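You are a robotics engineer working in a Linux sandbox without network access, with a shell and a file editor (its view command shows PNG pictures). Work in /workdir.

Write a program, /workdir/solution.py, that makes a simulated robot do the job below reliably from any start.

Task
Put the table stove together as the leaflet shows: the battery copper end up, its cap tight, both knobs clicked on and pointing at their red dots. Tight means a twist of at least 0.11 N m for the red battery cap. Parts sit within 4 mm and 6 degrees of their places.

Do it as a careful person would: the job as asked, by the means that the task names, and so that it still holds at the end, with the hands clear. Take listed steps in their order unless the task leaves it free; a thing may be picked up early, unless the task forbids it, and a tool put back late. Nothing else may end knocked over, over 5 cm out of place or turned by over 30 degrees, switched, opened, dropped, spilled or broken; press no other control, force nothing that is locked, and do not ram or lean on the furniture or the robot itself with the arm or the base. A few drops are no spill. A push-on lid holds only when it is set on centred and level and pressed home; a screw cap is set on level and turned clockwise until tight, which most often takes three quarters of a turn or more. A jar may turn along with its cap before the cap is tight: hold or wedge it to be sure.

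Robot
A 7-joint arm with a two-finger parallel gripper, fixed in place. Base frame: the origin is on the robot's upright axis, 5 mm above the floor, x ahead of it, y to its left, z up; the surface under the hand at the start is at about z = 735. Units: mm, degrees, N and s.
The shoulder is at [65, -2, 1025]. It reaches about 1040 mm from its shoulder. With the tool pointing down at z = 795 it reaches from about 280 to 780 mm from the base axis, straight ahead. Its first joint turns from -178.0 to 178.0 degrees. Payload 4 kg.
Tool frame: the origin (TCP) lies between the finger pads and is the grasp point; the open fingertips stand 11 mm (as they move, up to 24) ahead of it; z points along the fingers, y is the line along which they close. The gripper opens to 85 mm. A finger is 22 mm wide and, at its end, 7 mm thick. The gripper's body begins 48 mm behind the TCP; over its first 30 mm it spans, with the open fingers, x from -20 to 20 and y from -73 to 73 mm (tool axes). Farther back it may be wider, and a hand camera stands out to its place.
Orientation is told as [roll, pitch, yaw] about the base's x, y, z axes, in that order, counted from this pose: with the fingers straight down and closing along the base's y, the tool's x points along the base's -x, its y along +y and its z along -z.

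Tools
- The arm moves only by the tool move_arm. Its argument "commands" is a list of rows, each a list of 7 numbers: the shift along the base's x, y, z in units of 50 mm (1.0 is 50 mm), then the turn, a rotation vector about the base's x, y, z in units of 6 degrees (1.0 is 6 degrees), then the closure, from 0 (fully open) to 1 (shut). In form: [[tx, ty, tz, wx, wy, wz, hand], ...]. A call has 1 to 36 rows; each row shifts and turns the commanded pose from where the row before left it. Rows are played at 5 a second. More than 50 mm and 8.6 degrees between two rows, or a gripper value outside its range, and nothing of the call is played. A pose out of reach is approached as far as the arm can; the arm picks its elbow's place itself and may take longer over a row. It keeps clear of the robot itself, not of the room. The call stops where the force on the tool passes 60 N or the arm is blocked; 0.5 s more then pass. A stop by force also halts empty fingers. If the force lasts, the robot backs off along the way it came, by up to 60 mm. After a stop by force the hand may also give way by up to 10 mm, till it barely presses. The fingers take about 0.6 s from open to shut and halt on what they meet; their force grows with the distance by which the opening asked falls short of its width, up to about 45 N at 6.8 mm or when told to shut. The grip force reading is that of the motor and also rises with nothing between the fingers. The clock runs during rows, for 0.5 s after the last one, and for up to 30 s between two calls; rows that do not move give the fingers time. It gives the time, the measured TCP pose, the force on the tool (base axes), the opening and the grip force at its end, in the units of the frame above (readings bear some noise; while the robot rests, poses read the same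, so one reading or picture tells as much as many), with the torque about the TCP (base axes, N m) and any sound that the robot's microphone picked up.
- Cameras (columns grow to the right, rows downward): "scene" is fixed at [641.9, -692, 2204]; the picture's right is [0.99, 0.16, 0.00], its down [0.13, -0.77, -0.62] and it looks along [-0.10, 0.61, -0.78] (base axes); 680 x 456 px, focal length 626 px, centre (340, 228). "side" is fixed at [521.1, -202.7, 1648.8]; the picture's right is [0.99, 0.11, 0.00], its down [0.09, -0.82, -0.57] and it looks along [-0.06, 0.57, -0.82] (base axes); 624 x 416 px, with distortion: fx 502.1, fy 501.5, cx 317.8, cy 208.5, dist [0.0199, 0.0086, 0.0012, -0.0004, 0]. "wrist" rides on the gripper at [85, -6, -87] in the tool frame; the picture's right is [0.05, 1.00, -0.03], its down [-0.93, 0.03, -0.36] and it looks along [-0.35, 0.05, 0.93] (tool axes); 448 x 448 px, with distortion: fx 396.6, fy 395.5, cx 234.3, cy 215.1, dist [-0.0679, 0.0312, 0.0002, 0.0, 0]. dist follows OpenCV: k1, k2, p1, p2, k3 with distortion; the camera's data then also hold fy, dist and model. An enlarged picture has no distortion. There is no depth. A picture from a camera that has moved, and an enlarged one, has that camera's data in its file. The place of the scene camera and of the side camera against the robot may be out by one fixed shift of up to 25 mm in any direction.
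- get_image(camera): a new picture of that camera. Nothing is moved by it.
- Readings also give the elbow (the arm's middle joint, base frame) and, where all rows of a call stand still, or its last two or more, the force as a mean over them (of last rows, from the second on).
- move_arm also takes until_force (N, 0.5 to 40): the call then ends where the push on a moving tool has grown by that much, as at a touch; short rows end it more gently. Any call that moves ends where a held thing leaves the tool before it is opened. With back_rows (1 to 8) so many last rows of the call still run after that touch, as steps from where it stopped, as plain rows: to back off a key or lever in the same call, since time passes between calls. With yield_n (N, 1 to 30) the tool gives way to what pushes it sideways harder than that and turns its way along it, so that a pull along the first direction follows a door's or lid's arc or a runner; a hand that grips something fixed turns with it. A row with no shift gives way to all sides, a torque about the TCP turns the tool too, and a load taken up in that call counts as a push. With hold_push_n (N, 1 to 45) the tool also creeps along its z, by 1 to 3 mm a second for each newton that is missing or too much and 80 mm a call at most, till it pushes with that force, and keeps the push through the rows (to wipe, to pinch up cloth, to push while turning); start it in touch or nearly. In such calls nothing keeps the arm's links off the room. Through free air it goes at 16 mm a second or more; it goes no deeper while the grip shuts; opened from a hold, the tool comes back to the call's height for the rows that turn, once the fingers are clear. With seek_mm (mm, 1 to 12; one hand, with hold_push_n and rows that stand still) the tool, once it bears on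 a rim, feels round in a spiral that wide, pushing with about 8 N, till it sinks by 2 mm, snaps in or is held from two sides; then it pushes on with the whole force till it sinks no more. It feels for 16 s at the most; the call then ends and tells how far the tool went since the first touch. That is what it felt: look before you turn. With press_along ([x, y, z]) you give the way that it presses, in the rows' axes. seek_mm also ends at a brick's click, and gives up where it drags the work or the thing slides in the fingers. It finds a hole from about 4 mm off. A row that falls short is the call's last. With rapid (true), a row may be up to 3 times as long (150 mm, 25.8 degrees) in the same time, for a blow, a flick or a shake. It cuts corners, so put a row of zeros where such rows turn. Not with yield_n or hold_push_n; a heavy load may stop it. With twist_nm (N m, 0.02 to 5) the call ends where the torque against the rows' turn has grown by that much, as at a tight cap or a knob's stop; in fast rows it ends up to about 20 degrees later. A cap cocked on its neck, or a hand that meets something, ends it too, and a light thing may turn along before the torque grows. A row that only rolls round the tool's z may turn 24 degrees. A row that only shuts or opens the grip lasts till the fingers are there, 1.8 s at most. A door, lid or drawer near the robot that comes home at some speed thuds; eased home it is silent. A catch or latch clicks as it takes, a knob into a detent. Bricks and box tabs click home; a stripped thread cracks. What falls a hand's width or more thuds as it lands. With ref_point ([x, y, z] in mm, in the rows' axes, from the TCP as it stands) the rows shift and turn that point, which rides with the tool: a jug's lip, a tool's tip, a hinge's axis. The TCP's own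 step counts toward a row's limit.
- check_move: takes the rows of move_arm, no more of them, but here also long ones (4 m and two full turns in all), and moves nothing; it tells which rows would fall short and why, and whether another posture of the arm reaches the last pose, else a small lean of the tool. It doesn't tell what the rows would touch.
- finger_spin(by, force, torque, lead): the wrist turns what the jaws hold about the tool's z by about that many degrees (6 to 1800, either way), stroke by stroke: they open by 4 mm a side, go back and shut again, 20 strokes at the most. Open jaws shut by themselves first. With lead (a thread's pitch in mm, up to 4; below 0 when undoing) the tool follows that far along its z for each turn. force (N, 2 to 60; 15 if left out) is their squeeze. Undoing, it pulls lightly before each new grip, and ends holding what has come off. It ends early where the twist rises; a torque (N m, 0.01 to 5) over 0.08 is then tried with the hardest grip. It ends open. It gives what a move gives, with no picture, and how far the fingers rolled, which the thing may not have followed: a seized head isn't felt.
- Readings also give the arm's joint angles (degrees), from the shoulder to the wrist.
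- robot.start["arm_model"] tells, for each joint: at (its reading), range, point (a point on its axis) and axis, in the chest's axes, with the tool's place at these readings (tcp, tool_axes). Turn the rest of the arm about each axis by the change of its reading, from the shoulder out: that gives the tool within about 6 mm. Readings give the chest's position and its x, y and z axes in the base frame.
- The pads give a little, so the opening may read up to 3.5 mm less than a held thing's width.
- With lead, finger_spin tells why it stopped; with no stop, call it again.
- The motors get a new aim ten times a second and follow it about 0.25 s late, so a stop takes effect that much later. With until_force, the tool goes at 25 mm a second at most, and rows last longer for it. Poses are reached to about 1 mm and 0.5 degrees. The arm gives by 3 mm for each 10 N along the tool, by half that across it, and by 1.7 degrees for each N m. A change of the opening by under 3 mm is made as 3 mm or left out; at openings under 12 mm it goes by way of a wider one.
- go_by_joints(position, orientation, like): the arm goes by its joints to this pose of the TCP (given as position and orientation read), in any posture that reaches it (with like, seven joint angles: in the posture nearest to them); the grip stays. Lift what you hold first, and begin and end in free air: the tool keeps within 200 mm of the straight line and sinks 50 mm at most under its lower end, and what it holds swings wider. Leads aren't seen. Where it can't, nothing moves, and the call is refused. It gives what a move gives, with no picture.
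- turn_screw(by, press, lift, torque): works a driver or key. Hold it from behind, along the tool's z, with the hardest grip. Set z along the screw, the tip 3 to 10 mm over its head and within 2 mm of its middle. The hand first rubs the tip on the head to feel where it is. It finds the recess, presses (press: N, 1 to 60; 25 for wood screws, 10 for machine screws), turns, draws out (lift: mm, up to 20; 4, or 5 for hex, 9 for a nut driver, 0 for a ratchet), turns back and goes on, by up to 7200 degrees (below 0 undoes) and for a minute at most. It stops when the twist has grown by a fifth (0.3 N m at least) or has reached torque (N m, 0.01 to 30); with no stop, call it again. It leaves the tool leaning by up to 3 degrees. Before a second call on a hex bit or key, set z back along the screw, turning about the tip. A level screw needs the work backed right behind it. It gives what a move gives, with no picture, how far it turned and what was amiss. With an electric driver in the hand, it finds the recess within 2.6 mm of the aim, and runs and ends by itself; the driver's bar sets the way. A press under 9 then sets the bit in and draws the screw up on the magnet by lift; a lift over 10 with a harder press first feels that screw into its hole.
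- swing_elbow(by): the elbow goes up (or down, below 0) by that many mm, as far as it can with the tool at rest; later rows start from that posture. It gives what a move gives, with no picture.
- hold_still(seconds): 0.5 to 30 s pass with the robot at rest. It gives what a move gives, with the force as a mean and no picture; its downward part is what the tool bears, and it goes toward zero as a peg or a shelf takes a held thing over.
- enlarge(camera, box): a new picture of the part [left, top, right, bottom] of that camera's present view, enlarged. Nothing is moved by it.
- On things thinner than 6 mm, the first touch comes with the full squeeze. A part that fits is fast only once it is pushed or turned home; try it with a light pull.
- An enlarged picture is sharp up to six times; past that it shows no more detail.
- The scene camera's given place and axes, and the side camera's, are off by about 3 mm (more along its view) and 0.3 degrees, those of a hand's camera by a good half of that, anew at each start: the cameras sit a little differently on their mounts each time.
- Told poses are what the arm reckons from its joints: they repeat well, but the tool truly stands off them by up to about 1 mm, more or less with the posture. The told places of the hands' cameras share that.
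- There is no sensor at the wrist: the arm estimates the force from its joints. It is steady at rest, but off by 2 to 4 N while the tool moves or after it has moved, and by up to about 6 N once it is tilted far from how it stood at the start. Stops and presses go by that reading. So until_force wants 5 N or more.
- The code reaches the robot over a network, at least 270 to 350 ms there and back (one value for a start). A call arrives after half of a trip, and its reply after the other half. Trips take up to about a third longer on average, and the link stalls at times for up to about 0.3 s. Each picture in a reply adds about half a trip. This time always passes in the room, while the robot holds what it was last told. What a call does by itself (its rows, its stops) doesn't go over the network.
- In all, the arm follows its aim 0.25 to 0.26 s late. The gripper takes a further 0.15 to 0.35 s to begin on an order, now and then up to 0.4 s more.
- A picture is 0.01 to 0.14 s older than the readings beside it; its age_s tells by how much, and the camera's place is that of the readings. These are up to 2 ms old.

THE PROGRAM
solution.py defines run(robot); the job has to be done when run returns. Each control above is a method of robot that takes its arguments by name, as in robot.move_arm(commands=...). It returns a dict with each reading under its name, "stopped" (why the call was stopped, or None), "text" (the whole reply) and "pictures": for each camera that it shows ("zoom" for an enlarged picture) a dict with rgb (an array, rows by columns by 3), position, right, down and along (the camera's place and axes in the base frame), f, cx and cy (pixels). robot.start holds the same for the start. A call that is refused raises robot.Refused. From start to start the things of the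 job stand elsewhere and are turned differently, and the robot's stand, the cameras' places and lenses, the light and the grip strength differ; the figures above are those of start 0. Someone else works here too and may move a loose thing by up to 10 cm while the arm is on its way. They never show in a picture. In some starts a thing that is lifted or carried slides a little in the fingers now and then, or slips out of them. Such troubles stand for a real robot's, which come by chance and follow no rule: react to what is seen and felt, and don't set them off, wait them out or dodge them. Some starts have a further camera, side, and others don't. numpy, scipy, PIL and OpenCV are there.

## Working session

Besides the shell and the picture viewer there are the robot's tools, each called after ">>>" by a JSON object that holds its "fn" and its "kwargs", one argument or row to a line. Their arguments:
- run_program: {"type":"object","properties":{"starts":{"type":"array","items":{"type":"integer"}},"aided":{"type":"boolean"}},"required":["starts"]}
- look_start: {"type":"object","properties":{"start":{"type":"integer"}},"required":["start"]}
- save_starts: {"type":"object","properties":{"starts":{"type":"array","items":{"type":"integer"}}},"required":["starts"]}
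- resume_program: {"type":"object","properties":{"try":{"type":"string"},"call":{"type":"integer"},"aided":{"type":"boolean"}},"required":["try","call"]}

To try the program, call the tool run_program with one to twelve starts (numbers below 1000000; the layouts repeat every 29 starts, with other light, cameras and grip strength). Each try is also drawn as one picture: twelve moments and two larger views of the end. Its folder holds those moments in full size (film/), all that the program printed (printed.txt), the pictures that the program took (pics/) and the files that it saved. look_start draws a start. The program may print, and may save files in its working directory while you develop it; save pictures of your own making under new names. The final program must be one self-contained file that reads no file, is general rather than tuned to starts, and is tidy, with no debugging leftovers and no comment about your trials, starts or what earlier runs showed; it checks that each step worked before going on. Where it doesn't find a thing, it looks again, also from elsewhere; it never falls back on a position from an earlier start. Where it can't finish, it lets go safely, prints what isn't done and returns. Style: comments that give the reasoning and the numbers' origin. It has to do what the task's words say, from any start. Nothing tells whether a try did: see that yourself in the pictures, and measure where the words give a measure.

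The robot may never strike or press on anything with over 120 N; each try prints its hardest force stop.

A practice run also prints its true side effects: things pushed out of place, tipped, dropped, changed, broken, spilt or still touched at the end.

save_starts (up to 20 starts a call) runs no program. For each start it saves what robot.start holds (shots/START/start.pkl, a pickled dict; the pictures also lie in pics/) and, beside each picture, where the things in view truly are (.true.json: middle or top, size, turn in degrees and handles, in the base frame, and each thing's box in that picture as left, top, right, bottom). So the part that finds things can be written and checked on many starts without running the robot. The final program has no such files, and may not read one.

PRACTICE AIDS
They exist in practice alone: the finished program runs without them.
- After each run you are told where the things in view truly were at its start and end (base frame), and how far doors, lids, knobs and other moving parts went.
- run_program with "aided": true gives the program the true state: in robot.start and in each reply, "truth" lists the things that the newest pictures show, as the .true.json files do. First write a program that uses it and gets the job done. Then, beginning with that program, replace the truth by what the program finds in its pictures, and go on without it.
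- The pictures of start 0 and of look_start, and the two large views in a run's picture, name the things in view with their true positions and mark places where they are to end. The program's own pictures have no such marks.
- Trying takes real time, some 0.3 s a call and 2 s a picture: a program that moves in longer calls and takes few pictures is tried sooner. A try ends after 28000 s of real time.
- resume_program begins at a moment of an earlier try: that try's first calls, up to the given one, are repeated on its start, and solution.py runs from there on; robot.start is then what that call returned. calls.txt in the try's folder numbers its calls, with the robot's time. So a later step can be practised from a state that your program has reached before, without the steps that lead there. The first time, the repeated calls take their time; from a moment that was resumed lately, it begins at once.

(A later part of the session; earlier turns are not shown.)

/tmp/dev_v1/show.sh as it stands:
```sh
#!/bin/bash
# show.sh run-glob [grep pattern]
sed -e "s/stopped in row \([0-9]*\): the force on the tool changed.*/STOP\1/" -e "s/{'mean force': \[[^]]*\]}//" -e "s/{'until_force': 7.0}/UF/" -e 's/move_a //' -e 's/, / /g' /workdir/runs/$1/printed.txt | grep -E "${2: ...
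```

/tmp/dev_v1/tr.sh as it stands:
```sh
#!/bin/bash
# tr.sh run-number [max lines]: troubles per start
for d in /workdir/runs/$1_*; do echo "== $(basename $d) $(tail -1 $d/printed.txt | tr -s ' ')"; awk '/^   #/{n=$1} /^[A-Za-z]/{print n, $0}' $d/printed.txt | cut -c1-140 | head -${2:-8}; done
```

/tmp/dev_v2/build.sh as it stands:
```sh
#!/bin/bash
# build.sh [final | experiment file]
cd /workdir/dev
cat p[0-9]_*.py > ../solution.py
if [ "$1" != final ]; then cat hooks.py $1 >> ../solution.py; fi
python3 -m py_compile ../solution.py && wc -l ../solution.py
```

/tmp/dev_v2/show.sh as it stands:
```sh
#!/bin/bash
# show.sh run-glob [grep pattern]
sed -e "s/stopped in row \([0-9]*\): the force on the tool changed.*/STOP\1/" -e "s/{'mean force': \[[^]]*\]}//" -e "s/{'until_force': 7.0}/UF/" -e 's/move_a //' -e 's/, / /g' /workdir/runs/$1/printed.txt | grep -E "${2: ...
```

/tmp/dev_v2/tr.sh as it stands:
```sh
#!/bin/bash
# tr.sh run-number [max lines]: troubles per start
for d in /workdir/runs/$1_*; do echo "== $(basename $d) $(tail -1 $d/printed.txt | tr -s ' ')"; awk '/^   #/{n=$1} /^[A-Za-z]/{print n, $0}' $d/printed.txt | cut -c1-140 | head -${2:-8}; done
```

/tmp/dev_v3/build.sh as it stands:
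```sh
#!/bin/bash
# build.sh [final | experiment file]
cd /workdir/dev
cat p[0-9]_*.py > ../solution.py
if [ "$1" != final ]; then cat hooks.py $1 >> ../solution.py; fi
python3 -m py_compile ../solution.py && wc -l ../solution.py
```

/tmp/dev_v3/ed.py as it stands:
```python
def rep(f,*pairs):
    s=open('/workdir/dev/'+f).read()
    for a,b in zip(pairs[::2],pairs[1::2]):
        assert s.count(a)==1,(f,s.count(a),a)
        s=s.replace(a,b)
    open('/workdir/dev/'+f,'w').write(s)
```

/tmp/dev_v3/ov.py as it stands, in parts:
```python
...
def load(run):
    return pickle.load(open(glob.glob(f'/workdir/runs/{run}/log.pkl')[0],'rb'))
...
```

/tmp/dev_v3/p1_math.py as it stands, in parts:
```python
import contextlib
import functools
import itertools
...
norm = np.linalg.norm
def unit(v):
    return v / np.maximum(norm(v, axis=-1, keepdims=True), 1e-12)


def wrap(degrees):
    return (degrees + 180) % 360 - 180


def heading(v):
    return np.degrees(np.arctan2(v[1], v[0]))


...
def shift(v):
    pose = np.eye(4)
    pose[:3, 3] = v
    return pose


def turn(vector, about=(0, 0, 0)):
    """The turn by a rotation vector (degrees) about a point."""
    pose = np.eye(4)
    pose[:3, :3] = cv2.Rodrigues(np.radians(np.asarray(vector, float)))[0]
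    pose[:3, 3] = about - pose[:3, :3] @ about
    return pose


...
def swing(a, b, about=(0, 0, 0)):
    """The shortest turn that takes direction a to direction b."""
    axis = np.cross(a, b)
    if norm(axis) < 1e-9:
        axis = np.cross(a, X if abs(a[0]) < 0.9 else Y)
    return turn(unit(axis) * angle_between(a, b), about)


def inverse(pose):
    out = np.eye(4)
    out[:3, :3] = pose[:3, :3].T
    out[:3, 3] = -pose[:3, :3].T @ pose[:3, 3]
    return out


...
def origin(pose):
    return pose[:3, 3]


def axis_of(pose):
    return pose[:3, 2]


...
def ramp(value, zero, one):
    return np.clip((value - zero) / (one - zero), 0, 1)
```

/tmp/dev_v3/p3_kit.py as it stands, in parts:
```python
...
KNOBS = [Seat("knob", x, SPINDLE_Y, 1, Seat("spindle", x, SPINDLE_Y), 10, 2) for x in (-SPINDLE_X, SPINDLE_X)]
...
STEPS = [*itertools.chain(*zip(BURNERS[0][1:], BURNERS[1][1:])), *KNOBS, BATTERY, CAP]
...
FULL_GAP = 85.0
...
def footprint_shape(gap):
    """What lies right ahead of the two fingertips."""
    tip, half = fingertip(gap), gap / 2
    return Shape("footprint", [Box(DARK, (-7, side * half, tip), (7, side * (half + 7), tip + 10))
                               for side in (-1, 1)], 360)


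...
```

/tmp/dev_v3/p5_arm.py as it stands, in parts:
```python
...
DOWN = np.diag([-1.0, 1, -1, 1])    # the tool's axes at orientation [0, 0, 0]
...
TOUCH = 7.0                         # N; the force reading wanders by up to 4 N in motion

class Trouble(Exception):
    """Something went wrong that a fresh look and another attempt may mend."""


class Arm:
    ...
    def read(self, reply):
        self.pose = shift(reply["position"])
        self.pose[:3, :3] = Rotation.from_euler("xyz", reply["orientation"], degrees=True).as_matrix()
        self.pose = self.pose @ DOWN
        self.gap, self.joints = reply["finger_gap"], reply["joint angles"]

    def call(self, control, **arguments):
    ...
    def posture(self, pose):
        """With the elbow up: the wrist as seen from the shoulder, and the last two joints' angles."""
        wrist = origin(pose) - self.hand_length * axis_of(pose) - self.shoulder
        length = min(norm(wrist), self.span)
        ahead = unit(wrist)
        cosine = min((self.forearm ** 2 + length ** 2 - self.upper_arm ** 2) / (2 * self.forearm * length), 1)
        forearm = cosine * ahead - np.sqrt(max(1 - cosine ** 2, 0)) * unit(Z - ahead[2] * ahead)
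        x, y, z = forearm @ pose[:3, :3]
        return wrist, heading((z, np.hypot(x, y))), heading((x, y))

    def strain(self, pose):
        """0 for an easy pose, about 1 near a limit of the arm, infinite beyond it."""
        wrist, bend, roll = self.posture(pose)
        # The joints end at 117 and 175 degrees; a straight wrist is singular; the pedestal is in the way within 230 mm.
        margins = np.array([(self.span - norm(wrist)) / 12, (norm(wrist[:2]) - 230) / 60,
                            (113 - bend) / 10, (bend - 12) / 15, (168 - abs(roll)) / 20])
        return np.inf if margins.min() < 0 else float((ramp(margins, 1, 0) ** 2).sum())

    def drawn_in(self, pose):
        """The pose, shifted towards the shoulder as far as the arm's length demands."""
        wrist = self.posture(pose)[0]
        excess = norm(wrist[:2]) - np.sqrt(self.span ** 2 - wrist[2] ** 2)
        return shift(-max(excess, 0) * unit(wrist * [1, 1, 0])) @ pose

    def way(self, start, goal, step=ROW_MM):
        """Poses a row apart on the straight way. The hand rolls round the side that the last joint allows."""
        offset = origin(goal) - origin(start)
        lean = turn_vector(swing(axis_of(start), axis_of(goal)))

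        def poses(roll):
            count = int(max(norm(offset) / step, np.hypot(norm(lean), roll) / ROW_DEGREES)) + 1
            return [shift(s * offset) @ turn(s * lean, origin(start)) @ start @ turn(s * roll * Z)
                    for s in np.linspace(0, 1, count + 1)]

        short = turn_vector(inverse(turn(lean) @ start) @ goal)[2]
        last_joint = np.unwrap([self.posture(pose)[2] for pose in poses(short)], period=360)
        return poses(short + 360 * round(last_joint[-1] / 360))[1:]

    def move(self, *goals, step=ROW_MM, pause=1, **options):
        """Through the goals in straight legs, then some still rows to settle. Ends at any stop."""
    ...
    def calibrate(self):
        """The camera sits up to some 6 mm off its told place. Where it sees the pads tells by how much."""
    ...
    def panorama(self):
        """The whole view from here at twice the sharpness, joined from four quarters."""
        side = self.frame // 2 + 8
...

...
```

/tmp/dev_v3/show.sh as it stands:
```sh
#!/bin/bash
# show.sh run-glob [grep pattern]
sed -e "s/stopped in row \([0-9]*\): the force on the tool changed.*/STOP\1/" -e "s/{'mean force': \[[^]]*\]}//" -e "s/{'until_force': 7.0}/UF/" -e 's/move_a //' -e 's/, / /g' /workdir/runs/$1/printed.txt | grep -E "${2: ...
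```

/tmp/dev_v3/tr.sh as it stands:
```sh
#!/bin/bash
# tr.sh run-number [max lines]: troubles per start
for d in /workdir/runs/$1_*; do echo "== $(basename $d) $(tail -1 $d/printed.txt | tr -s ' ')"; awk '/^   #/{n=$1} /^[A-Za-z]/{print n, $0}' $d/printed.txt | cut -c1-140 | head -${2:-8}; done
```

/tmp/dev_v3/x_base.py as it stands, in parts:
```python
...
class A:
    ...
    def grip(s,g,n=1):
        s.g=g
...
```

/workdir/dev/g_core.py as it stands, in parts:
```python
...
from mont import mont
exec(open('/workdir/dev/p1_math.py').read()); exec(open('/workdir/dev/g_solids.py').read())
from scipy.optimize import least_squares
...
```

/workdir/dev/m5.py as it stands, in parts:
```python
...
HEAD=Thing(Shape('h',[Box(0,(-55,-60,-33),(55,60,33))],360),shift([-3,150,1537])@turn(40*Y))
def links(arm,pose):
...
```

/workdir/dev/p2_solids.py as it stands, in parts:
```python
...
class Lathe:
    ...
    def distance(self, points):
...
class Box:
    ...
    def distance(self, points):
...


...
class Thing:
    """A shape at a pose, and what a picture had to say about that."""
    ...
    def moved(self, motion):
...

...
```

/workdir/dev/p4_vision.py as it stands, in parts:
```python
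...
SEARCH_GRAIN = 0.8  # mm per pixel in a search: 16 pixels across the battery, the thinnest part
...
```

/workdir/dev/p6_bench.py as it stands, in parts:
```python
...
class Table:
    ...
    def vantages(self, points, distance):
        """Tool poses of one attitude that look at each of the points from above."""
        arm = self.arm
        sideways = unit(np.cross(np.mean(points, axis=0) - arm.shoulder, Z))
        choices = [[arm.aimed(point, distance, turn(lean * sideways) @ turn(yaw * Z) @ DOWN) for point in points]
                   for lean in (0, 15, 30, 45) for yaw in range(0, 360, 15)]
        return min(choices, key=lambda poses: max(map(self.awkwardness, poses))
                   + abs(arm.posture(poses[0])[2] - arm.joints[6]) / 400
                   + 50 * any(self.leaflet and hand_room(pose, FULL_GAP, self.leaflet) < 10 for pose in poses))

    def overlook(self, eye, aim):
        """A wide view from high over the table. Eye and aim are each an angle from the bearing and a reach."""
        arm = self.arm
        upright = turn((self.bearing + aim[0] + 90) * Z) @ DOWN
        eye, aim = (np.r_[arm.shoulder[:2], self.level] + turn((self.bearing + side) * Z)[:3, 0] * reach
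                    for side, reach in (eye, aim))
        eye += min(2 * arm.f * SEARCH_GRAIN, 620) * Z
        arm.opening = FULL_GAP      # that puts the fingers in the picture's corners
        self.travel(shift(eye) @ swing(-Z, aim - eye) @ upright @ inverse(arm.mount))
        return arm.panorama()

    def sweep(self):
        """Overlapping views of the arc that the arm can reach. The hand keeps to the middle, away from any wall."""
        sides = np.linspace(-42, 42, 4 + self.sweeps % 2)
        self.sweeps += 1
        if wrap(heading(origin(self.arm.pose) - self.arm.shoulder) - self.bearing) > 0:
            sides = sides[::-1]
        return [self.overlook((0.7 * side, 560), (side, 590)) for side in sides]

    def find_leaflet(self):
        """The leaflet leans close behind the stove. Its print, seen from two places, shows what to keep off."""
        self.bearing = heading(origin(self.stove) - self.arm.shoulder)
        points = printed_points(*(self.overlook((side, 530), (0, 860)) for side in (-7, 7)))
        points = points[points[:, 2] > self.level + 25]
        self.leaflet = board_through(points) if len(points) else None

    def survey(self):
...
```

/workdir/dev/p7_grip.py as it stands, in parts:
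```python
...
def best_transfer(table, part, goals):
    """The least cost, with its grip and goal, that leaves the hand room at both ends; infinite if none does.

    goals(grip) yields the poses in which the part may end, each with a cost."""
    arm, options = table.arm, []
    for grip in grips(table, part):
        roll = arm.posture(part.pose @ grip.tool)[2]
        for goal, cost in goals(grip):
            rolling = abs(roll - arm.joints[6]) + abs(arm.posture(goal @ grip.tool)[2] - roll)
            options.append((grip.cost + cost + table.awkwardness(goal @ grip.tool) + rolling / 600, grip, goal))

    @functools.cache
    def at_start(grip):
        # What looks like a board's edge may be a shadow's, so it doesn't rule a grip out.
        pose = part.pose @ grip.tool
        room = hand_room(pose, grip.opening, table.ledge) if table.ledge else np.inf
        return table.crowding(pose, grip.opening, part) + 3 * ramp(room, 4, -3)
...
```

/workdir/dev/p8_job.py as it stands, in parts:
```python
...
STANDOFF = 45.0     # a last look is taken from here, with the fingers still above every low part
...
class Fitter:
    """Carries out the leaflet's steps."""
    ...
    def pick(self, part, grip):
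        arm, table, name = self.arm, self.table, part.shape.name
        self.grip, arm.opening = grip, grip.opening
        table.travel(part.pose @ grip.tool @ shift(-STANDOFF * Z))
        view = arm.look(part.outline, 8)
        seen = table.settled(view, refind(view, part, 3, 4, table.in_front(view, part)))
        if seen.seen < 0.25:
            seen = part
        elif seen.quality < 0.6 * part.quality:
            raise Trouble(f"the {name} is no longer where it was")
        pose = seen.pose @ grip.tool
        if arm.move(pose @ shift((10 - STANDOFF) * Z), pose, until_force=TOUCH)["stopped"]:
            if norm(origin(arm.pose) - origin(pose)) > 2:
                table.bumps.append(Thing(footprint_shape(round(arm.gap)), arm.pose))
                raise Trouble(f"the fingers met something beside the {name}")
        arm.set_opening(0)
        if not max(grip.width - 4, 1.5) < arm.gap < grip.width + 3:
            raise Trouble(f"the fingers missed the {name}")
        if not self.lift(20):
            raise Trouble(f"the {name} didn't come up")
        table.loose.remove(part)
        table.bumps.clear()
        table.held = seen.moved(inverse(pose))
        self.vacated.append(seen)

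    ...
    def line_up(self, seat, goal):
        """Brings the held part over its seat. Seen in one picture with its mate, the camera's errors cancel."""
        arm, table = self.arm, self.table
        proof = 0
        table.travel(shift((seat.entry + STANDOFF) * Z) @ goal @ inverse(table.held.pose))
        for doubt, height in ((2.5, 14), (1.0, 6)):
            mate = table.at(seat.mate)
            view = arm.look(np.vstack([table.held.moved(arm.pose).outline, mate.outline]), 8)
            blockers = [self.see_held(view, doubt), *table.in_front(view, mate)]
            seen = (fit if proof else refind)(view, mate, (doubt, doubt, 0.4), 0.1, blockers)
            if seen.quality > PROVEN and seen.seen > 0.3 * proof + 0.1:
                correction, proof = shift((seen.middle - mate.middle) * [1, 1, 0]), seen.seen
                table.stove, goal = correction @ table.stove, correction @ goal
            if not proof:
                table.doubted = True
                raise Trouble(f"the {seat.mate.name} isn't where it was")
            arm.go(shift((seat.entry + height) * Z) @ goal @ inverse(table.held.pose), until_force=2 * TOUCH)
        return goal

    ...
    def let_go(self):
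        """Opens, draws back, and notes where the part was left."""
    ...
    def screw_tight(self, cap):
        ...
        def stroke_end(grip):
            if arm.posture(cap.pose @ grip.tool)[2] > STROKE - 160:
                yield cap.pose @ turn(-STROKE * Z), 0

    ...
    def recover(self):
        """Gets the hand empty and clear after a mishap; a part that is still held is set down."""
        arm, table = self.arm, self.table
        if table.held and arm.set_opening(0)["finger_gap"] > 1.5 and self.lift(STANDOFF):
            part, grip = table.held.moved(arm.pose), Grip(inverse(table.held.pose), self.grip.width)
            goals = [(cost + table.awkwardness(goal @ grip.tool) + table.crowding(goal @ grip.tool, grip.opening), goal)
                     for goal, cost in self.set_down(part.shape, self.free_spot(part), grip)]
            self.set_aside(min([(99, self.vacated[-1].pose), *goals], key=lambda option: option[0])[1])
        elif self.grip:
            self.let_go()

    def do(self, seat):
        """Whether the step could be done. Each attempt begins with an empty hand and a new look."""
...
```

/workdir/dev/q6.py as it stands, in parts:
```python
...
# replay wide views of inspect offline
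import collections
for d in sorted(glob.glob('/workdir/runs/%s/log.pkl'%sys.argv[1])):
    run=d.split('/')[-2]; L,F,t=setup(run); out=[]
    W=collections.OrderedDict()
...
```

```bash
cd /workdir/dev && export OMP_NUM_THREADS=1 OPENBLAS_NUM_THREADS=1 && python3 - <<'EOF'
from ed import rep
rep('p5_arm.py','''        """With the elbow up: the wrist as seen from the shoulder, and the last two joints' angles."""''',
'''        """With the elbow up: the wrist as seen from the shoulder, and the angles of its three joints."""''',
'''        x, y, z = forearm @ pose[:3, :3]
        return wrist, heading((z, np.hypot(x, y))), heading((x, y))
''','''        aside = unit(np.cross(Z, wrist))
        swivel = heading([np.cross(aside, forearm), aside] @ axis_of(pose))
        x, y, z = forearm @ pose[:3, :3]
        return Posture(wrist, swivel, heading((z, np.hypot(x, y))), heading((x, y)))
''','''        """0 for an easy pose, about 1 near a limit of the arm, infinite beyond it."""
        wrist, bend, roll = self.posture(pose)
        # The joints end at 117 and 175 degrees; a straight wrist is singular; the pedestal is in the way within 230 mm.
        margins = np.array([(self.span - norm(wrist)) / 12, (norm(wrist[:2]) - 230) / 60,
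                            (113 - bend) / 10, (bend - 12) / 15, (168 - abs(roll)) / 20])
        return np.inf if margins.min() < 0 else float((ramp(margins, 1, 0) ** 2).sum())
''','''        """0 for an easy pose, 1 or 2 near a limit of the arm, infinite beyond it."""
        wrist, swivel, bend, roll = self.posture(pose)
        # Bend and roll end at 117 and 175 degrees; a straight wrist is singular; the pedestal takes up 230 mm.
        margins = np.array([(self.span - norm(wrist)) / 12, (norm(wrist[:2]) - 230) / 60,
                            (111 - bend) / 18, (bend - 12) / 15, (168 - abs(roll)) / 20])
        if margins.min() < 0:
            return np.inf
        # Swivelled past a right angle the wrist may flip over; near the mast the elbow has to give way.
        return float(ramp(margins, 1, 0) ** 2 @ [1, 1, 2, 1, 1] + 2 * ramp(abs(swivel), 60, 110) ** 2
                     + 2 * ramp(heading(wrist), MAST - 50, MAST - 15) ** 2)
''','''self.posture(pose)[0]''','''self.posture(pose).wrist''','''self.posture(pose)[2] for''','''self.posture(pose).roll for''',
'''

class Trouble(''','''MAST = 126.0                        # from the shoulder, the heading of the robot's own camera mast

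Posture = collections.namedtuple("Posture", "wrist swivel bend roll")


class Trouble(''')
rep('p1_math.py','import contextlib\n','import collections\nimport contextlib\n')
rep('p6_bench.py','arm.posture(poses[0])[2]','arm.posture(poses[0]).roll',
'''        """A wide view from high over the table. Eye and aim are each an angle from the bearing and a reach."""
        arm = self.arm
        upright = turn((self.bearing + aim[0] + 90) * Z) @ DOWN
        eye, aim = (np.r_[arm.shoulder[:2], self.level] + turn((self.bearing + side) * Z)[:3, 0] * reach
                    for side, reach in (eye, aim))
        eye += min(2 * arm.f * SEARCH_GRAIN, 620) * Z
''','''        """A wide view from high over the table. Eye and aim are each an angle from the bearing and a reach."""
        arm = self.arm
        upright = turn((self.bearing + aim[0] + 90) * Z) @ DOWN
        aim = self.spot(self.bearing + aim[0], aim[1], 0)
        # Raised so high, the forearm is level with the mast's head, so it stays well to its right.
        eye = self.spot(min(self.bearing, MAST - 88) + eye[0], eye[1], min(2 * arm.f * SEARCH_GRAIN, 620))
''','''    def overlook(self''','''    def spot(self, bearing, reach, height):
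        return np.r_[self.arm.shoulder[:2], self.level + height] + reach * turn(bearing * Z)[:3, 0]

    def unwind(self):
        """Brings back a wrist that has flipped over. That swings the hand about, so it is done high up."""
        arm, place = self.arm, self.spot(self.bearing, 470, 340)
        if arm.joints[5] < 0 or abs(arm.joints[4]) > 120:
            arm.move(arm.drawn_in(shift(80 * Z) @ arm.pose))
            arm.move(shift(place - origin(arm.pose)) @ arm.pose)
            arm.call("go_by_joints", position=place.tolist(), orientation=[0, 0, wrap(self.bearing + 180)],
                     like=[self.bearing, 20, 0, 80, 0, 80, 0])
            arm.aim = arm.pose

    def overlook(self''')
rep('p7_grip.py','arm.posture(part.pose @ grip.tool)[2]','arm.posture(part.pose @ grip.tool).roll','arm.posture(goal @ grip.tool)[2]','arm.posture(goal @ grip.tool).roll')
rep('p8_job.py','arm.posture(cap.pose @ grip.tool)[2]','arm.posture(cap.pose @ grip.tool).roll',
'''        if arm.move(pose @ shift((10 - STANDOFF) * Z), pose, until_force=TOUCH)["stopped"]:
            if norm(origin(arm.pose) - origin(pose)) > 2:
                table.bumps.append(Thing(footprint_shape(round(arm.gap)), arm.pose))
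                raise Trouble(f"the fingers met something beside the {name}")
''','''        arm.move(pose @ shift((10 - STANDOFF) * Z), pose, until_force=TOUCH)
        if norm(origin(arm.pose) - origin(pose)) > 2.5:
            table.bumps.append(Thing(footprint_shape(round(arm.gap)), arm.pose))
            raise Trouble(f"the fingers didn't get down to the {name}")
''','''        for doubt, height in ((2.5, 14), (1.0, 6)):
''','''        # From high up a bowl can hide its mate, and a mate that hardly shows disproves nothing.
        for doubt, telling, height in ((2.5, 0.3, 14), (1.0, 0, 6)):
''','''            seen = (fit if proof else refind)(view, mate, (doubt, doubt, 0.4), 0.1, blockers)
''','''            finder, mm = (fit, doubt) if proof else (refind, 2.5)
            seen = finder(view, mate, (mm, mm, 0.4), 0.1, blockers)
''','''            if not proof:
''','''            if not proof and seen.seen >= telling:
''','''        elif self.grip:
            self.let_go()
''','''        elif self.grip:
            self.let_go()
        table.unwind()
''')
EOF
cat > m7.py <<'EOF'
from m5 import *
HEADS=[HEAD.moved(turn(a*Z,np.array([-50,150,0]))) for a in (-30,0,30,60)]
for s in range(29):
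    class R: pass
    r=R(); r.start=pickle.load(open(f'/workdir/shots/{s}/start.pkl','rb'))
    F=Fitter(r); t=F.table; a=F.arm; out=[]
    cl=lambda p:round(min(h.distance(links(a,p)[0],300.).min() for h in HEADS))
    def travel(g):
        W=a.way(a.pose,g); P=a.posture(g); out.append((min(map(cl,W)),round(heading(P.wrist)),round(P.swivel),round(P.bend))); a.pose=g
    t.travel=travel; a.panorama=lambda:None; c0=cl(a.pose)
    t.sweep(); [t.overlook((side,530),(0,860)) for side in (-7,7)]
    if t.bearing>40: print(s,round(t.bearing),c0,out)
EOF
python3 m7.py; python3 - <<'EOF'
import sys; sys.path.insert(0,'/workdir/dev')
from s1 import *
E=[]
for d in sorted(glob.glob('/workdir/runs/01[78]_*/log.pkl')):
    L=pickle.load(open(d,'rb')); C=L['calls']
    for k,(n,c,a,p0,p1,g) in enumerate(C[:-1]):
        if a.get('until_force')==7 and len(a['commands'])==3: E.append(norm(origin(p0)+np.sum(a['commands'],0)[:3]*50-origin(p1)))
print(len(E),np.sort(E)[-12:])
EOF
```

```text
0 49 85 [(84, 50, 34, 95), (127, 35, 24, 90), (136, 21, 13, 85), (141, 9, 0, 84), (112, 13, 46, 59), (99, 39, 17, 43)]
2 61 119 [(115, 2, 13, 75), (140, 15, 26, 80), (139, 30, 36, 86), (135, 46, 44, 93), (117, 8, 61, 65), (99, 32, 45, 43)]
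3 42 58 [(59, 57, 22, 90), (107, 44, 10, 87), (122, 31, -3, 86), (137, 18, -16, 88), (100, 22, 27, 48), (91, 51, -15, 44)]
5 52 154 [(132, 8, 0, 72), (126, 21, 15, 74), (122, 34, 28, 79), (117, 49, 38, 86), (105, 12, 56, 52), (97, 39, 25, 32)]
7 45 149 [(133, 16, -16, 74), (118, 28, -1, 72), (109, 41, 14, 74), (102, 54, 27, 78), (96, 20, 41, 38), (96, 48, -15, 30)]
9 50 96 [(97, 8, 0, 71), (128, 20, 15, 73), (124, 34, 28, 78), (118, 49, 38, 84), (106, 12, 57, 51), (98, 38, 26, 30)]
10 41 139 [(131, 15, -15, 78), (125, 27, -1, 76), (116, 40, 13, 78), (107, 53, 26, 83), (99, 18, 39, 41), (97, 47, -12, 33)]
11 49 132 [(129, 11, -6, 75), (126, 24, 9, 75), (120, 37, 22, 79), (112, 51, 34, 85), (102, 15, 50, 48), (98, 42, 10, 32)]
14 41 232 [(126, 16, -15, 71), (114, 28, 1, 69), (105, 40, 17, 72), (98, 53, 30, 77), (95, 19, 47, 37), (96, 48, -13, 26)]
15 63 57 [(60, 45, 48, 107), (176, 28, 41, 100), (180, 11, 33, 93), (176, -3, 23, 87), (156, 6, 60, 79), (108, 26, 49, 60)]
17 41 91 [(91, 53, 33, 72), (101, 39, 19, 66), (107, 27, 2, 63), (115, 15, -15, 64), (100, 18, 60, 33), (97, 47, -15, 16)]
18 53 69 [(72, 48, 38, 97), (142, 32, 30, 90), (150, 18, 19, 85), (152, 4, 6, 83), (124, 10, 52, 64), (101, 34, 30, 45)]
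19 55 71 [(73, 47, 44, 92), (145, 30, 36, 84), (147, 15, 26, 77), (147, 2, 13, 72), (133, 8, 63, 63), (103, 31, 50, 39)]
20 55 41 [(37, 48, 41, 93), (136, 32, 32, 87), (141, 17, 21, 81), (143, 4, 7, 78), (121, 10, 56, 62), (99, 34, 35, 41)]
22 56 151 [(141, 4, 10, 77), (145, 17, 23, 81), (143, 31, 33, 87), (138, 47, 41, 94), (118, 9, 58, 63), (100, 33, 40, 42)]
23 62 49 [(51, 45, 51, 96), (145, 29, 43, 88), (147, 13, 34, 81), (146, -1, 22, 75), (132, 7, 67, 70), (103, 29, 56, 48)]
26 44 184 [(144, 13, -10, 80), (131, 25, 4, 79), (123, 38, 18, 82), (112, 52, 29, 87), (102, 16, 42, 48), (97, 44, -1, 36)]
28 48 88 [(90, 51, 34, 92), (123, 36, 23, 87), (132, 23, 11, 83), (139, 10, -2, 82), (110, 14, 47, 56), (98, 41, 14, 40)]
234 [ 1.11  1.14  1.14  1.16  1.27  1.36  1.38  1.41  1.64  2.36 43.68 45.03]
```

```bash
cd /workdir/dev && export OMP_NUM_THREADS=1 OPENBLAS_NUM_THREADS=1 && python3 - <<'EOF'
from ed import rep
s=open('p6_bench.py').read()
a=s.index('    def overlook('); b=s.index('    def sweep(')
s=s[:a]+'''    def overlook(self, eye_side, side, reach):
        """A wide view of the table at that reach, from high over it. The sides are angles from the bearing."""
        arm = self.arm
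        aim, upright = self.spot(self.bearing + side, reach, 0), turn((self.bearing + side + 90) * Z) @ DOWN
        # Raised so high, the forearm is level with the head of the mast, so it stays well to the right of it.
        eyes = [self.spot(min(self.bearing, MAST - 88) + eye_side, out, min(2 * arm.f * SEARCH_GRAIN, 620))
                for out in (550, 510, 590)]
        arm.opening = FULL_GAP      # that puts the fingers in the picture's corners
        self.travel(min((shift(eye) @ swing(-Z, aim - eye) @ upright @ inverse(arm.mount) for eye in eyes),
                        key=arm.strain))
        return arm.panorama()

'''+s[b:]
open('p6_bench.py','w').write(s)
rep('p6_bench.py','self.overlook((0.7 * side, 560), (side, 590))','self.overlook(0.7 * side, side, 590)','self.overlook((side, 530), (0, 860))','self.overlook(side, 0, 860)')
rep('m7.py','t.overlook((side,530),(0,860))','t.overlook(side,0,860)','t.bearing>40','t.bearing>60 or t.bearing<40 or s==17')
EOF
python3 m7.py; cat > e5.py <<'EOF'

def experiment(robot):
    f = Fitter(robot); a = f.arm; t = f.table
    a.calibrate(); t.survey()
    p = t.spot(t.bearing, 470, 340); a.move(shift(p - origin(a.pose)) @ a.pose)
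    a.call("go_by_joints", position=p.tolist(), orientation=[0, 0, wrap(t.bearing + 120)], like=[t.bearing, 20, 0, 80, 170, -80, 0]); a.aim = a.pose
    print('J', a.joints)
    t.unwind(); print('J', a.joints)
    f.do(STEPS[0]); f.do(STEPS[1])
    _co = Fitter.click_on
    def co(self, seat):
        _co(self, seat)
        a.move(pause=7, hold_push_n=45, press_along=[0, 0, -1]); a.move(shift(-2.7 * Z) @ a.aim, step=1, pause=4)
    Fitter.click_on = co
    f.do(KNOBS[0])
EOF
./build.sh e5.py
```

```text
1 39 156 [(138, 17, -19, 86), (123, 30, -6, 83), (111, 43, 8, 83), (101, 56, 20, 87), (97, 22, 23, 48), (92, 50, -18, 46)]
2 61 119 [(113, 2, 13, 73), (132, 15, 26, 78), (132, 30, 37, 85), (129, 46, 44, 92), (121, 9, 59, 65), (103, 32, 42, 44)]
4 37 202 [(124, 17, -20, 72), (110, 29, -5, 69), (101, 42, 11, 70), (93, 54, 25, 74), (93, 21, 34, 36), (95, 49, -24, 33)]
6 21 262 [(149, 1, -20, 80), (131, 14, -6, 77), (121, 26, 8, 77), (115, 39, 22, 81), (106, 6, 26, 41), (101, 34, -22, 40)]
8 21 130 [(110, 41, 20, 78), (111, 28, 6, 75), (119, 16, -9, 75), (132, 3, -22, 79), (108, 8, 22, 39), (102, 36, -27, 40)]
12 24 125 [(113, 42, 19, 86), (117, 29, 7, 83), (125, 17, -7, 83), (137, 4, -19, 86), (110, 9, 21, 46), (101, 37, -21, 46)]
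13 34 91 [(90, 53, 24, 75), (96, 40, 10, 71), (105, 28, -6, 71), (115, 15, -20, 74), (104, 20, 31, 36), (96, 48, -25, 34)]
15 63 57 [(60, 43, 48, 101), (137, 25, 42, 93), (143, 11, 33, 91), (165, -4, 23, 86), (164, 7, 59, 80), (115, 27, 48, 61)]
16 39 88 [(85, 58, 17, 81), (95, 45, 4, 79), (105, 33, -10, 79), (120, 20, -23, 83), (105, 25, 18, 42), (91, 53, -27, 44)]
17 41 91 [(91, 52, 33, 71), (97, 39, 20, 64), (104, 27, 2, 61), (110, 15, -15, 63), (106, 19, 56, 35), (96, 47, -10, 25)]
21 36 60 [(62, 55, 21, 69), (93, 43, 6, 65), (102, 31, -11, 66), (112, 18, -25, 71), (104, 22, 31, 27), (95, 51, -40, 30)]
23 62 49 [(51, 43, 52, 92), (120, 28, 44, 87), (139, 13, 34, 79), (137, -1, 22, 73), (141, 10, 63, 73), (105, 30, 53, 49)]
24 32 182 [(105, 48, 26, 79), (105, 35, 13, 74), (112, 23, -1, 73), (121, 10, -16, 75), (109, 15, 36, 41), (99, 42, -15, 35)]
25 31 147 [(131, 10, -18, 74), (118, 23, -3, 72), (109, 35, 12, 73), (102, 48, 25, 77), (100, 15, 33, 39), (98, 43, -19, 35)]
27 22 83 [(84, 37, 32, 69), (110, 24, 17, 62), (114, 12, 0, 60), (120, 0, -18, 63), (107, 4, 53, 32), (109, 31, -17, 26)]
1746 ../solution.py
```

>>> {"fn": "run_program", "kwargs": {
  "starts": [15,23],
  "aided": true
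}}

```text
start 15: the program ran to its end; ended at 242 s after 121 calls; force stops 0; side effects: none; picture: runs/019_start15/film.png
truly, at the start (base frame, mm): table stove middle [236.0, 450.0, 775.0], turned -121.0 degrees; drip bowl middle [-152.0, 517.0, 750.0], turned 75.0 degrees; large burner head middle [162.0, 668.0, 752.0], turned 155.0 degrees; large flame ring middle [66.0, 577.0, 749.0], turned 8.0 degrees; large burner lid middle [-4.0, 548.0, 750.0], turned 38.0 degrees; iron pot stand middle [26.0, 730.0, 772.0], turned -10.0 degrees; drip bowl middle [634.0, 200.0, 749.0], turned 101.0 degrees; small burner head middle [537.0, 498.0, 743.0], turned -8.0 degrees; small flame ring middle [491.0, 305.0, 749.0], turned -38.0 degrees; small burner lid middle [430.0, 365.0, 750.0], turned -172.0 degrees; iron pot stand middle [632.0, 390.0, 772.0], turned -128.0 degrees; battery middle [474.0, 187.0, 768.0], turned -12.0 degrees; stove knob middle [10.0, 391.0, 751.0], turned 120.0 degrees; stove knob middle [363.0, 269.0, 755.0], turned 151.0 degrees; red battery cap middle [498.0, 122.0, 754.0], turned -94.0 degrees; green draining board middle [1.0, 597.0, 738.0], turned -30.0 degrees
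truly, at the end (base frame, mm): table stove middle [236.0, 450.0, 775.0], turned -121.0 degrees; drip bowl middle [221.0, 368.0, 802.0], turned 14.0 degrees; large burner head middle [162.0, 668.0, 752.0], turned 155.0 degrees; large flame ring middle [66.0, 577.0, 749.0], turned 8.0 degrees; large burner lid middle [-4.0, 548.0, 750.0], turned 38.0 degrees; iron pot stand middle [26.0, 730.0, 772.0], turned -9.0 degrees; drip bowl middle [300.0, 502.0, 802.0], turned 180.0 degrees; small burner head middle [537.0, 498.0, 743.0], turned -8.0 degrees; small flame ring middle [491.0, 305.0, 749.0], turned -38.0 degrees; small burner lid middle [430.0, 365.0, 750.0], turned -172.0 degrees; iron pot stand middle [632.0, 390.0, 772.0], turned -128.0 degrees; battery middle [474.0, 187.0, 768.0], turned -12.0 degrees; stove knob middle [187.0, 533.0, 808.0], turned -122.0 degrees; stove knob middle [363.0, 269.0, 755.0], turned 151.0 degrees; red battery cap middle [498.0, 122.0, 754.0], turned -94.0 degrees; green draining board middle [1.0, 597.0, 738.0], turned -30.0 degrees
                                                                                                                                                                                                                                                                                                                                                                                                                                                                                                                                                                                                                                                                                                                                                                                                                                                                                                                                                                                                                                                                                                                                                                                                                                                                                                                                                           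                                                                                                                                                                                                                                                                                                                                                                                                                                                                                                                                                                                                                                                                                                                                                                                                                                                                                                                                                                                                                                                                                                                                                                                                  
 END calls 121 t 241.1 cpu 33 mem 351

start 23: the program ran to its end; ended at 218 s after 105 calls; force stops 0; side effects: none; picture: runs/019_start23/film.png
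truly, at the start (base frame, mm): table stove middle [303.0, 497.0, 776.0], turned 60.0 degrees; drip bowl middle [-87.0, 558.0, 752.0], turned -168.0 degrees; large burner head middle [160.0, 757.0, 749.0], turned -169.0 degrees; large flame ring middle [100.0, 629.0, 750.0], turned 56.0 degrees; large burner lid middle [11.0, 516.0, 752.0], turned 96.0 degrees; iron pot stand middle [41.0, 819.0, 771.0], turned -129.0 degrees; drip bowl middle [577.0, 212.0, 752.0], turned -81.0 degrees; small burner head middle [439.0, 340.0, 754.0], turned -75.0 degrees; small flame ring middle [515.0, 443.0, 750.0], turned 130.0 degrees; small burner lid middle [476.0, 252.0, 752.0], turned 128.0 degrees; iron pot stand middle [692.0, 334.0, 773.0], turned -17.0 degrees; battery middle [449.0, 185.0, 769.0], turned -99.0 degrees; stove knob middle [-12.0, 464.0, 757.0], turned -92.0 degrees; stove knob middle [410.0, 209.0, 757.0], turned 155.0 degrees; red battery cap middle [502.0, 147.0, 755.0], turned -90.0 degrees; green draining board middle [1.0, 637.0, 739.0], turned -30.0 degrees
truly, at the end (base frame, mm): table stove middle [303.0, 498.0, 776.0], turned 60.0 degrees; drip bowl middle [238.0, 446.0, 803.0], turned 161.0 degrees; large burner head middle [160.0, 757.0, 749.0], turned -169.0 degrees; large flame ring middle [100.0, 629.0, 750.0], turned 56.0 degrees; large burner lid middle [11.0, 516.0, 752.0], turned 96.0 degrees; iron pot stand middle [41.0, 819.0, 771.0], turned -129.0 degrees; drip bowl middle [315.0, 580.0, 803.0], turned -51.0 degrees; small burner head middle [439.0, 340.0, 754.0], turned -75.0 degrees; small flame ring middle [515.0, 443.0, 750.0], turned 130.0 degrees; small burner lid middle [476.0, 252.0, 752.0], turned 128.0 degrees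; iron pot stand middle [692.0, 334.0, 773.0], turned -17.0 degrees; battery middle [449.0, 185.0, 769.0], turned -99.0 degrees; stove knob middle [-12.0, 464.0, 757.0], turned -92.0 degrees; stove knob middle [353.0, 415.0, 809.0], turned 60.0 degrees; red battery cap middle [502.0, 147.0, 755.0], turned -90.0 degrees; grey draining board middle [549.0, 301.0, 739.0], turned -30.0 degrees
                                                                                                                                                                                                                                                                                                                                                                                                                                                                                                                                                                                                                                                                                                                                                                                                                                                                                                                                                                                                                                                                                                                                                                                                                                                                                                                                                                                                                                                                                                                                                                                                                                                                                                                                                                                                                                                                                                                                                                                                                                                                                       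                                                                                                                                                                                                                                                                                                                                                                                                                                                                      
 END calls 105 t 217.0 cpu 28 mem 351
```

```bash
cd /workdir/dev && ./tr.sh 019; for s in 15 23; do ./show.sh 019_start$s 'go_by|leant|blocked|leaflet| parts ' 200; ./show.sh 019_start$s '^   #' 200 | tail -7; done; ./show.sh 019_start15 '^   #' 170 | sed -n 10,36p
```

```text
== 019_start15  END calls 121 t 241.1 cpu 33 mem 351
#42 J [93.1, 24.5, 39.9, 74.8, 164.6, -86.2, 133.8]
#45 J [67.8, 21.9, -0.5, 73.9, 0.1, 84.1, 0.2]
#55 drip bowl: the drip bowl has slipped in the fingers
#59 drip bowl: the arm stopped in row 11: the held thing left the tool; the commanded pose is now the measured one
== 019_start23  END calls 105 t 217.0 cpu 28 mem 351
#42 J [88.8, 24.4, 40.3, 74.9, 164.6, -86.1, 133.5]
#45 J [63.1, 21.8, -0.6, 74.0, 0.1, 84.0, 0.0]
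> find_leaflet #24
  leaflet (array([418.1 762.3 880.8]) array([431.5 299.7  10.8]))
  14 parts 11.9s [('small burner lid' [428.0 362.0 751.0] 0.97 12) ('small flame ring' [488.0 304.0 740.0] 0.94 7) ('large burner lid' [-3.0 545.0 750.0] 0.88 2) ('drip bowl' [633.0 199.0 746.0] 0.88 
   #42 80.1 go_by_ n0 {'position': [232.8141121119268 437.0758316985353 1073.4817310925691] 'orientation': [0 0 np.float64(-171.57319932983233)] 'like': [np.float64(68.42680067016767) 20 0 80 170 -80 
   #45 95.6 go_by_ n0 {'position': [232.8141121119268 437.0758316985353 1073.4817310925691] 'orientation': [0 0 np.float64(-111.57319932983233)] 'like': [np.float64(68.42680067016767) 20 0 80 0 80 0]}
   #114 229.3 n7 {'hold_push_n': 20 'press_along': [0 0 -1]} p[180.1 537.6 837.6] o[0.2 -21.3 -31.4] F[-1.5 -6.1 20.0] T[-0.47 -0.09 0.17] g11.7/40.0 j[-20  75  43]  
   #115 231.6 n7 {'hold_push_n': 32 'press_along': [0 0 -1]} p[179.8 537.3 836.4] o[0.3 -21.5 -31.5] F[-1.8 -9.4 32.6] T[-0.62 -0.01 0.11] g11.7/40.2 j[-20  75  42]  {'heard': 'snap'}
   #116 233.8 n7 {'hold_push_n': 45 'press_along': [0 0 -1]} p[179.8 537.3 836.3] o[0.6 -21.4 -31.7] F[-2.6 -13.3 43.7] T[-0.64 -0.02 0.08] g12.1/39.7 j[-20  75  42]  
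   #117 236.1 n7  p[179.8 537.3 836.2] o[0.6 -21.5 -31.7] F[-2.8 -14.8 48.5] T[-0.69 -0.03 0.04] g12.1/39.9 j[-20  75  42]  
   #118 238.4 n1  p[179.9 537.3 836.1] o[0.4 -21.6 -31.6] F[0.6 0.0 0.3] T[-0.19 0.11 0.14] g23.8/0.0 j[-20  75  42]  
   #119 239.9 n3  p[165.3 546.1 850.0] o[0.4 -21.6 -31.7] F[2.1 0.2 -0.6] T[-0.31 0.18 -0.08] g23.8/0.0 j[-20  78  42]  
   #120 241.1 n2  p[165.7 545.2 878.1] o[0.4 -21.5 -31.6] F[0.1 0.7 -2.4] T[-0.24 -0.01 -0.1] g23.8/0.1 j[-21  81  44]  
> find_leaflet #24
  leaflet (array([540.7 747.5 891.3]) array([440.2 306.5  10.5]))
  14 parts 12.0s [('drip bowl' [578.0 212.0 749.0] 0.98 0) ('small burner lid' [477.0 252.0 754.0] 0.98 5) ('large burner lid' [12.0 517.0 748.0] 0.94 1) ('small flame ring' [515.0 445.0 746.0] 0.9 0)
   #42 79.5 go_by_ n0 {'position': [268.07947086763545 421.6296309034817 1074.0423056043983] 'orientation': [0 0 np.float64(-176.27770263505556)] 'like': [np.float64(63.7222973649444) 20 0 80 170 -80 
   #45 96.1 go_by_ n0 {'position': [268.07947086763545 421.6296309034817 1074.0423056043983] 'orientation': [0 0 np.float64(-116.27770263505556)] 'like': [np.float64(63.7222973649444) 20 0 80 0 80 0]}
   #98 205.1 n7 {'hold_push_n': 20 'press_along': [0 0 -1]} p[352.9 415.4 836.4] o[-0.1 0.2 149.8] F[-5.9 -4.4 19.0] T[-0.32 -0.34 0.19] g12.1/43.2 j[  1  50 -85]  
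   #99 207.3 n7 {'hold_push_n': 32 'press_along': [0 0 -1]} p[352.6 415.1 835.5] o[-0.1 0.3 149.8] F[-7.9 -7.6 31.8] T[-0.34 -0.1 0.2] g12.1/43.0 j[  1  50 -85]  {'heard': 'snap'}
   #100 209.7 n7 {'hold_push_n': 45 'press_along': [0 0 -1]} p[352.6 415.0 835.5] o[-0.3 0.3 149.8] F[-10.5 -10.8 44.3] T[-0.4 -0.11 0.2] g12.1/43.2 j[  1  49 -85]  
   #101 212.1 n7  p[352.5 415.0 835.4] o[-0.4 0.3 149.8] F[-11.4 -12.4 49.7] T[-0.42 -0.07 0.2] g12.1/42.7 j[  1  49 -85]  
   #102 214.2 n1  p[352.5 415.0 835.3] o[-0.1 0.3 149.8] F[-2.7 0.7 -1.7] T[0.06 -0.24 0.16] g23.5/0.1 j[  1  49 -84]  
   #103 215.7 n3  p[351.9 415.3 853.3] o[-0.2 0.3 149.8] F[-2.4 0.5 -0.8] T[0.03 -0.38 -0.29] g23.5/0.1 j[  1  52 -85]  
   #104 217.0 n2  p[352.5 414.7 879.8] o[-0.2 0.3 149.8] F[-1.5 1.6 -2.5] T[-0.34 -0.29 0.09] g23.5/0.1 j[  1  56 -84]  
   #35 45.5 n13  p[297.2 489.4 908.2] o[-0.2 -0.1 -60.1] F[0.1 0.9 0.1] T[-0.22 0.03 0.03] g85.0/0.0 j[18 65 65]  
   #37 48.4 n7  p[220.7 361.2 908.9] o[0.0 0.1 -59.7] F[1.0 2.0 -1.2] T[-0.49 0.14 0.03] g85.0/0.0 j[18 51 63]  
   #39 51.0 n6  p[110.2 376.3 903.6] o[0.0 -0.2 -60.2] F[1.2 -0.3 0.1] T[0.08 0.23 -0.1] g85.0/0.1 j[17 49 45]  
   #41 66.1 n6  p[233.1 437.3 1073.7] o[0.0 -0.2 -60.2] F[0.2 0.1 -1.4] T[-0.07 0.0 -0.06] g85.0/0.1 j[20 85 58]  
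   #42 80.1 go_by_ n0 {'position': [232.8141121119268 437.0758316985353 1073.4817310925691] 'orientation': [0 0 np.float64(-171.57319932983233)] 'like': [np.float64(68.42
   #43 81.6 n3  p[232.9 437.1 1153.2] o[0.0 0.0 -171.5] F[0.4 1.3 0.2] T[-0.33 0.09 0.02] g85.0/0.2 j[  39 -101  132]  
   #44 83.1 n3  p[232.2 436.7 1073.4] o[0.1 -0.1 -171.5] F[1.0 -0.1 -1.9] T[-0.01 0.14 0.27] g85.0/0.0 j[ 40 -86 134]  
   #45 95.6 go_by_ n0 {'position': [232.8141121119268 437.0758316985353 1073.4817310925691] 'orientation': [0 0 np.float64(-111.57319932983233)] 'like': [np.float64(68.42
   #46 99.7 n16  p[647.8 217.3 909.3] o[0.1 0.1 -150.1] F[0.9 1.3 -0.3] T[-0.14 0.0 0.09] g85.0/0.1 j[11 76 14]  
   #47 100.8 n1  p[647.6 217.5 909.6] o[0.1 0.1 -150.1] F[0.8 1.3 -0.3] T[-0.14 -0.03 0.09] g85.0/0.1 j[11 76 14]  
   #50 107.0 n8  p[579.8 229.1 825.7] o[12.1 0.1 -119.8] F[1.6 1.1 0.5] T[-0.22 0.28 0.05] g15.2/0.1 j[11 44 29]  
   #52 110.5 n3 UF p[590.5 224.5 780.8] o[12.5 -0.1 -119.9] F[1.2 0.8 0.2] T[-0.16 0.16 0.03] g15.2/0.1 j[10 39 29]  
   #53 112.0 n1  p[590.7 224.6 781.2] o[12.6 -0.2 -119.8] F[1.6 0.8 0.4] T[-0.19 0.16 0.06] g4.7/36.8 j[11 39 29]  
   #54 113.7 n1 {'until_force': 14.0} p[591.1 224.8 801.4] o[12.5 -0.1 -119.9] F[1.6 -1.3 -2.5] T[0.08 0.12 0.04] g4.7/36.9 j[10 42 29]  
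   #55 117.5 n15  p[252.5 472.1 879.3] o[22.6 0.1 -61.1] F[1.3 1.4 0.0] T[-0.39 0.21 -0.15] g2.7/33.2 j[ 6 31 20]  
   #57 119.8 n1  p[252.6 472.0 879.1] o[22.6 0.0 -61.1] F[1.3 1.4 0.0] T[-0.37 0.24 -0.12] g2.7/33.7 j[ 6 31 20]  
   #58 122.4 n1 {'until_force': 14.0} p[252.7 471.8 924.4] o[22.6 0.0 -61.2] F[1.3 -0.6 -1.5] T[-0.04 0.17 -0.05] g2.7/33.9 j[ 4 39 24]  
   #59 125.8 n15  p[527.2 271.0 864.3] o[21.1 -0.5 -109.5] F[0.2 -0.9 0.4] T[-0.04 0.01 -0.07] g0.0/31.1 j[17 37 22] stopped in row 11: the held thing left the tool; the 
   #60 126.9 n1  p[526.9 271.0 864.4] o[21.1 -0.5 -109.5] F[0.2 -0.5 0.5] T[-0.07 0.03 -0.04] g0.0/30.8 j[17 37 22]  
   #61 128.5 n1  p[527.0 271.0 864.4] o[21.1 -0.5 -109.5] F[0.2 -0.5 0.4] T[-0.07 0.02 -0.05] g16.0/0.0 j[17 37 22]  
   #62 130.0 n3  p[511.7 276.6 906.6] o[21.1 -0.4 -109.5] F[2.7 0.1 0.3] T[0.02 0.46 -0.12] g16.0/0.0 j[17 44 22]  
   #63 132.5 n8  p[587.9 274.0 957.8] o[0.0 0.2 -134.9] F[1.7 0.3 0.5] T[-0.13 0.14 0.0] g16.0/0.0 j[12 78 23]  
   #64 134.7 n1  p[588.3 274.3 958.1] o[0.0 -0.2 -134.9] F[1.1 1.2 -0.2] T[-0.16 0.11 0.04] g85.0/0.0 j[12 79 23]  
   #67 140.3 n8  p[493.8 337.0 830.9] o[14.7 -4.0 -119.7] F[1.1 0.2 0.1] T[-0.02 -0.03 0.02] g15.6/0.1 j[16 52 14]  
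   #69 143.8 n3 UF p[503.0 328.2 787.1] o[14.9 -3.7 -119.8] F[1.9 0.2 0.6] T[-0.15 0.26 0.06] g15.6/0.0 j[16 46 14]  
   #70 145.2 n1  p[503.1 328.2 787.4] o[14.9 -3.7 -119.8] F[1.9 0.1 0.8] T[-0.14 0.24 0.08] g4.7/36.5 j[16 46 14]  
   #71 147.0 n1 {'until_force': 14.0} p[503.6 327.8 807.7] o[14.8 -3.6 -119.7] F[0.5 0.6 -2.4] T[-0.22 -0.03 -0.13] g4.7/36.5 j[16 48 14]  
```

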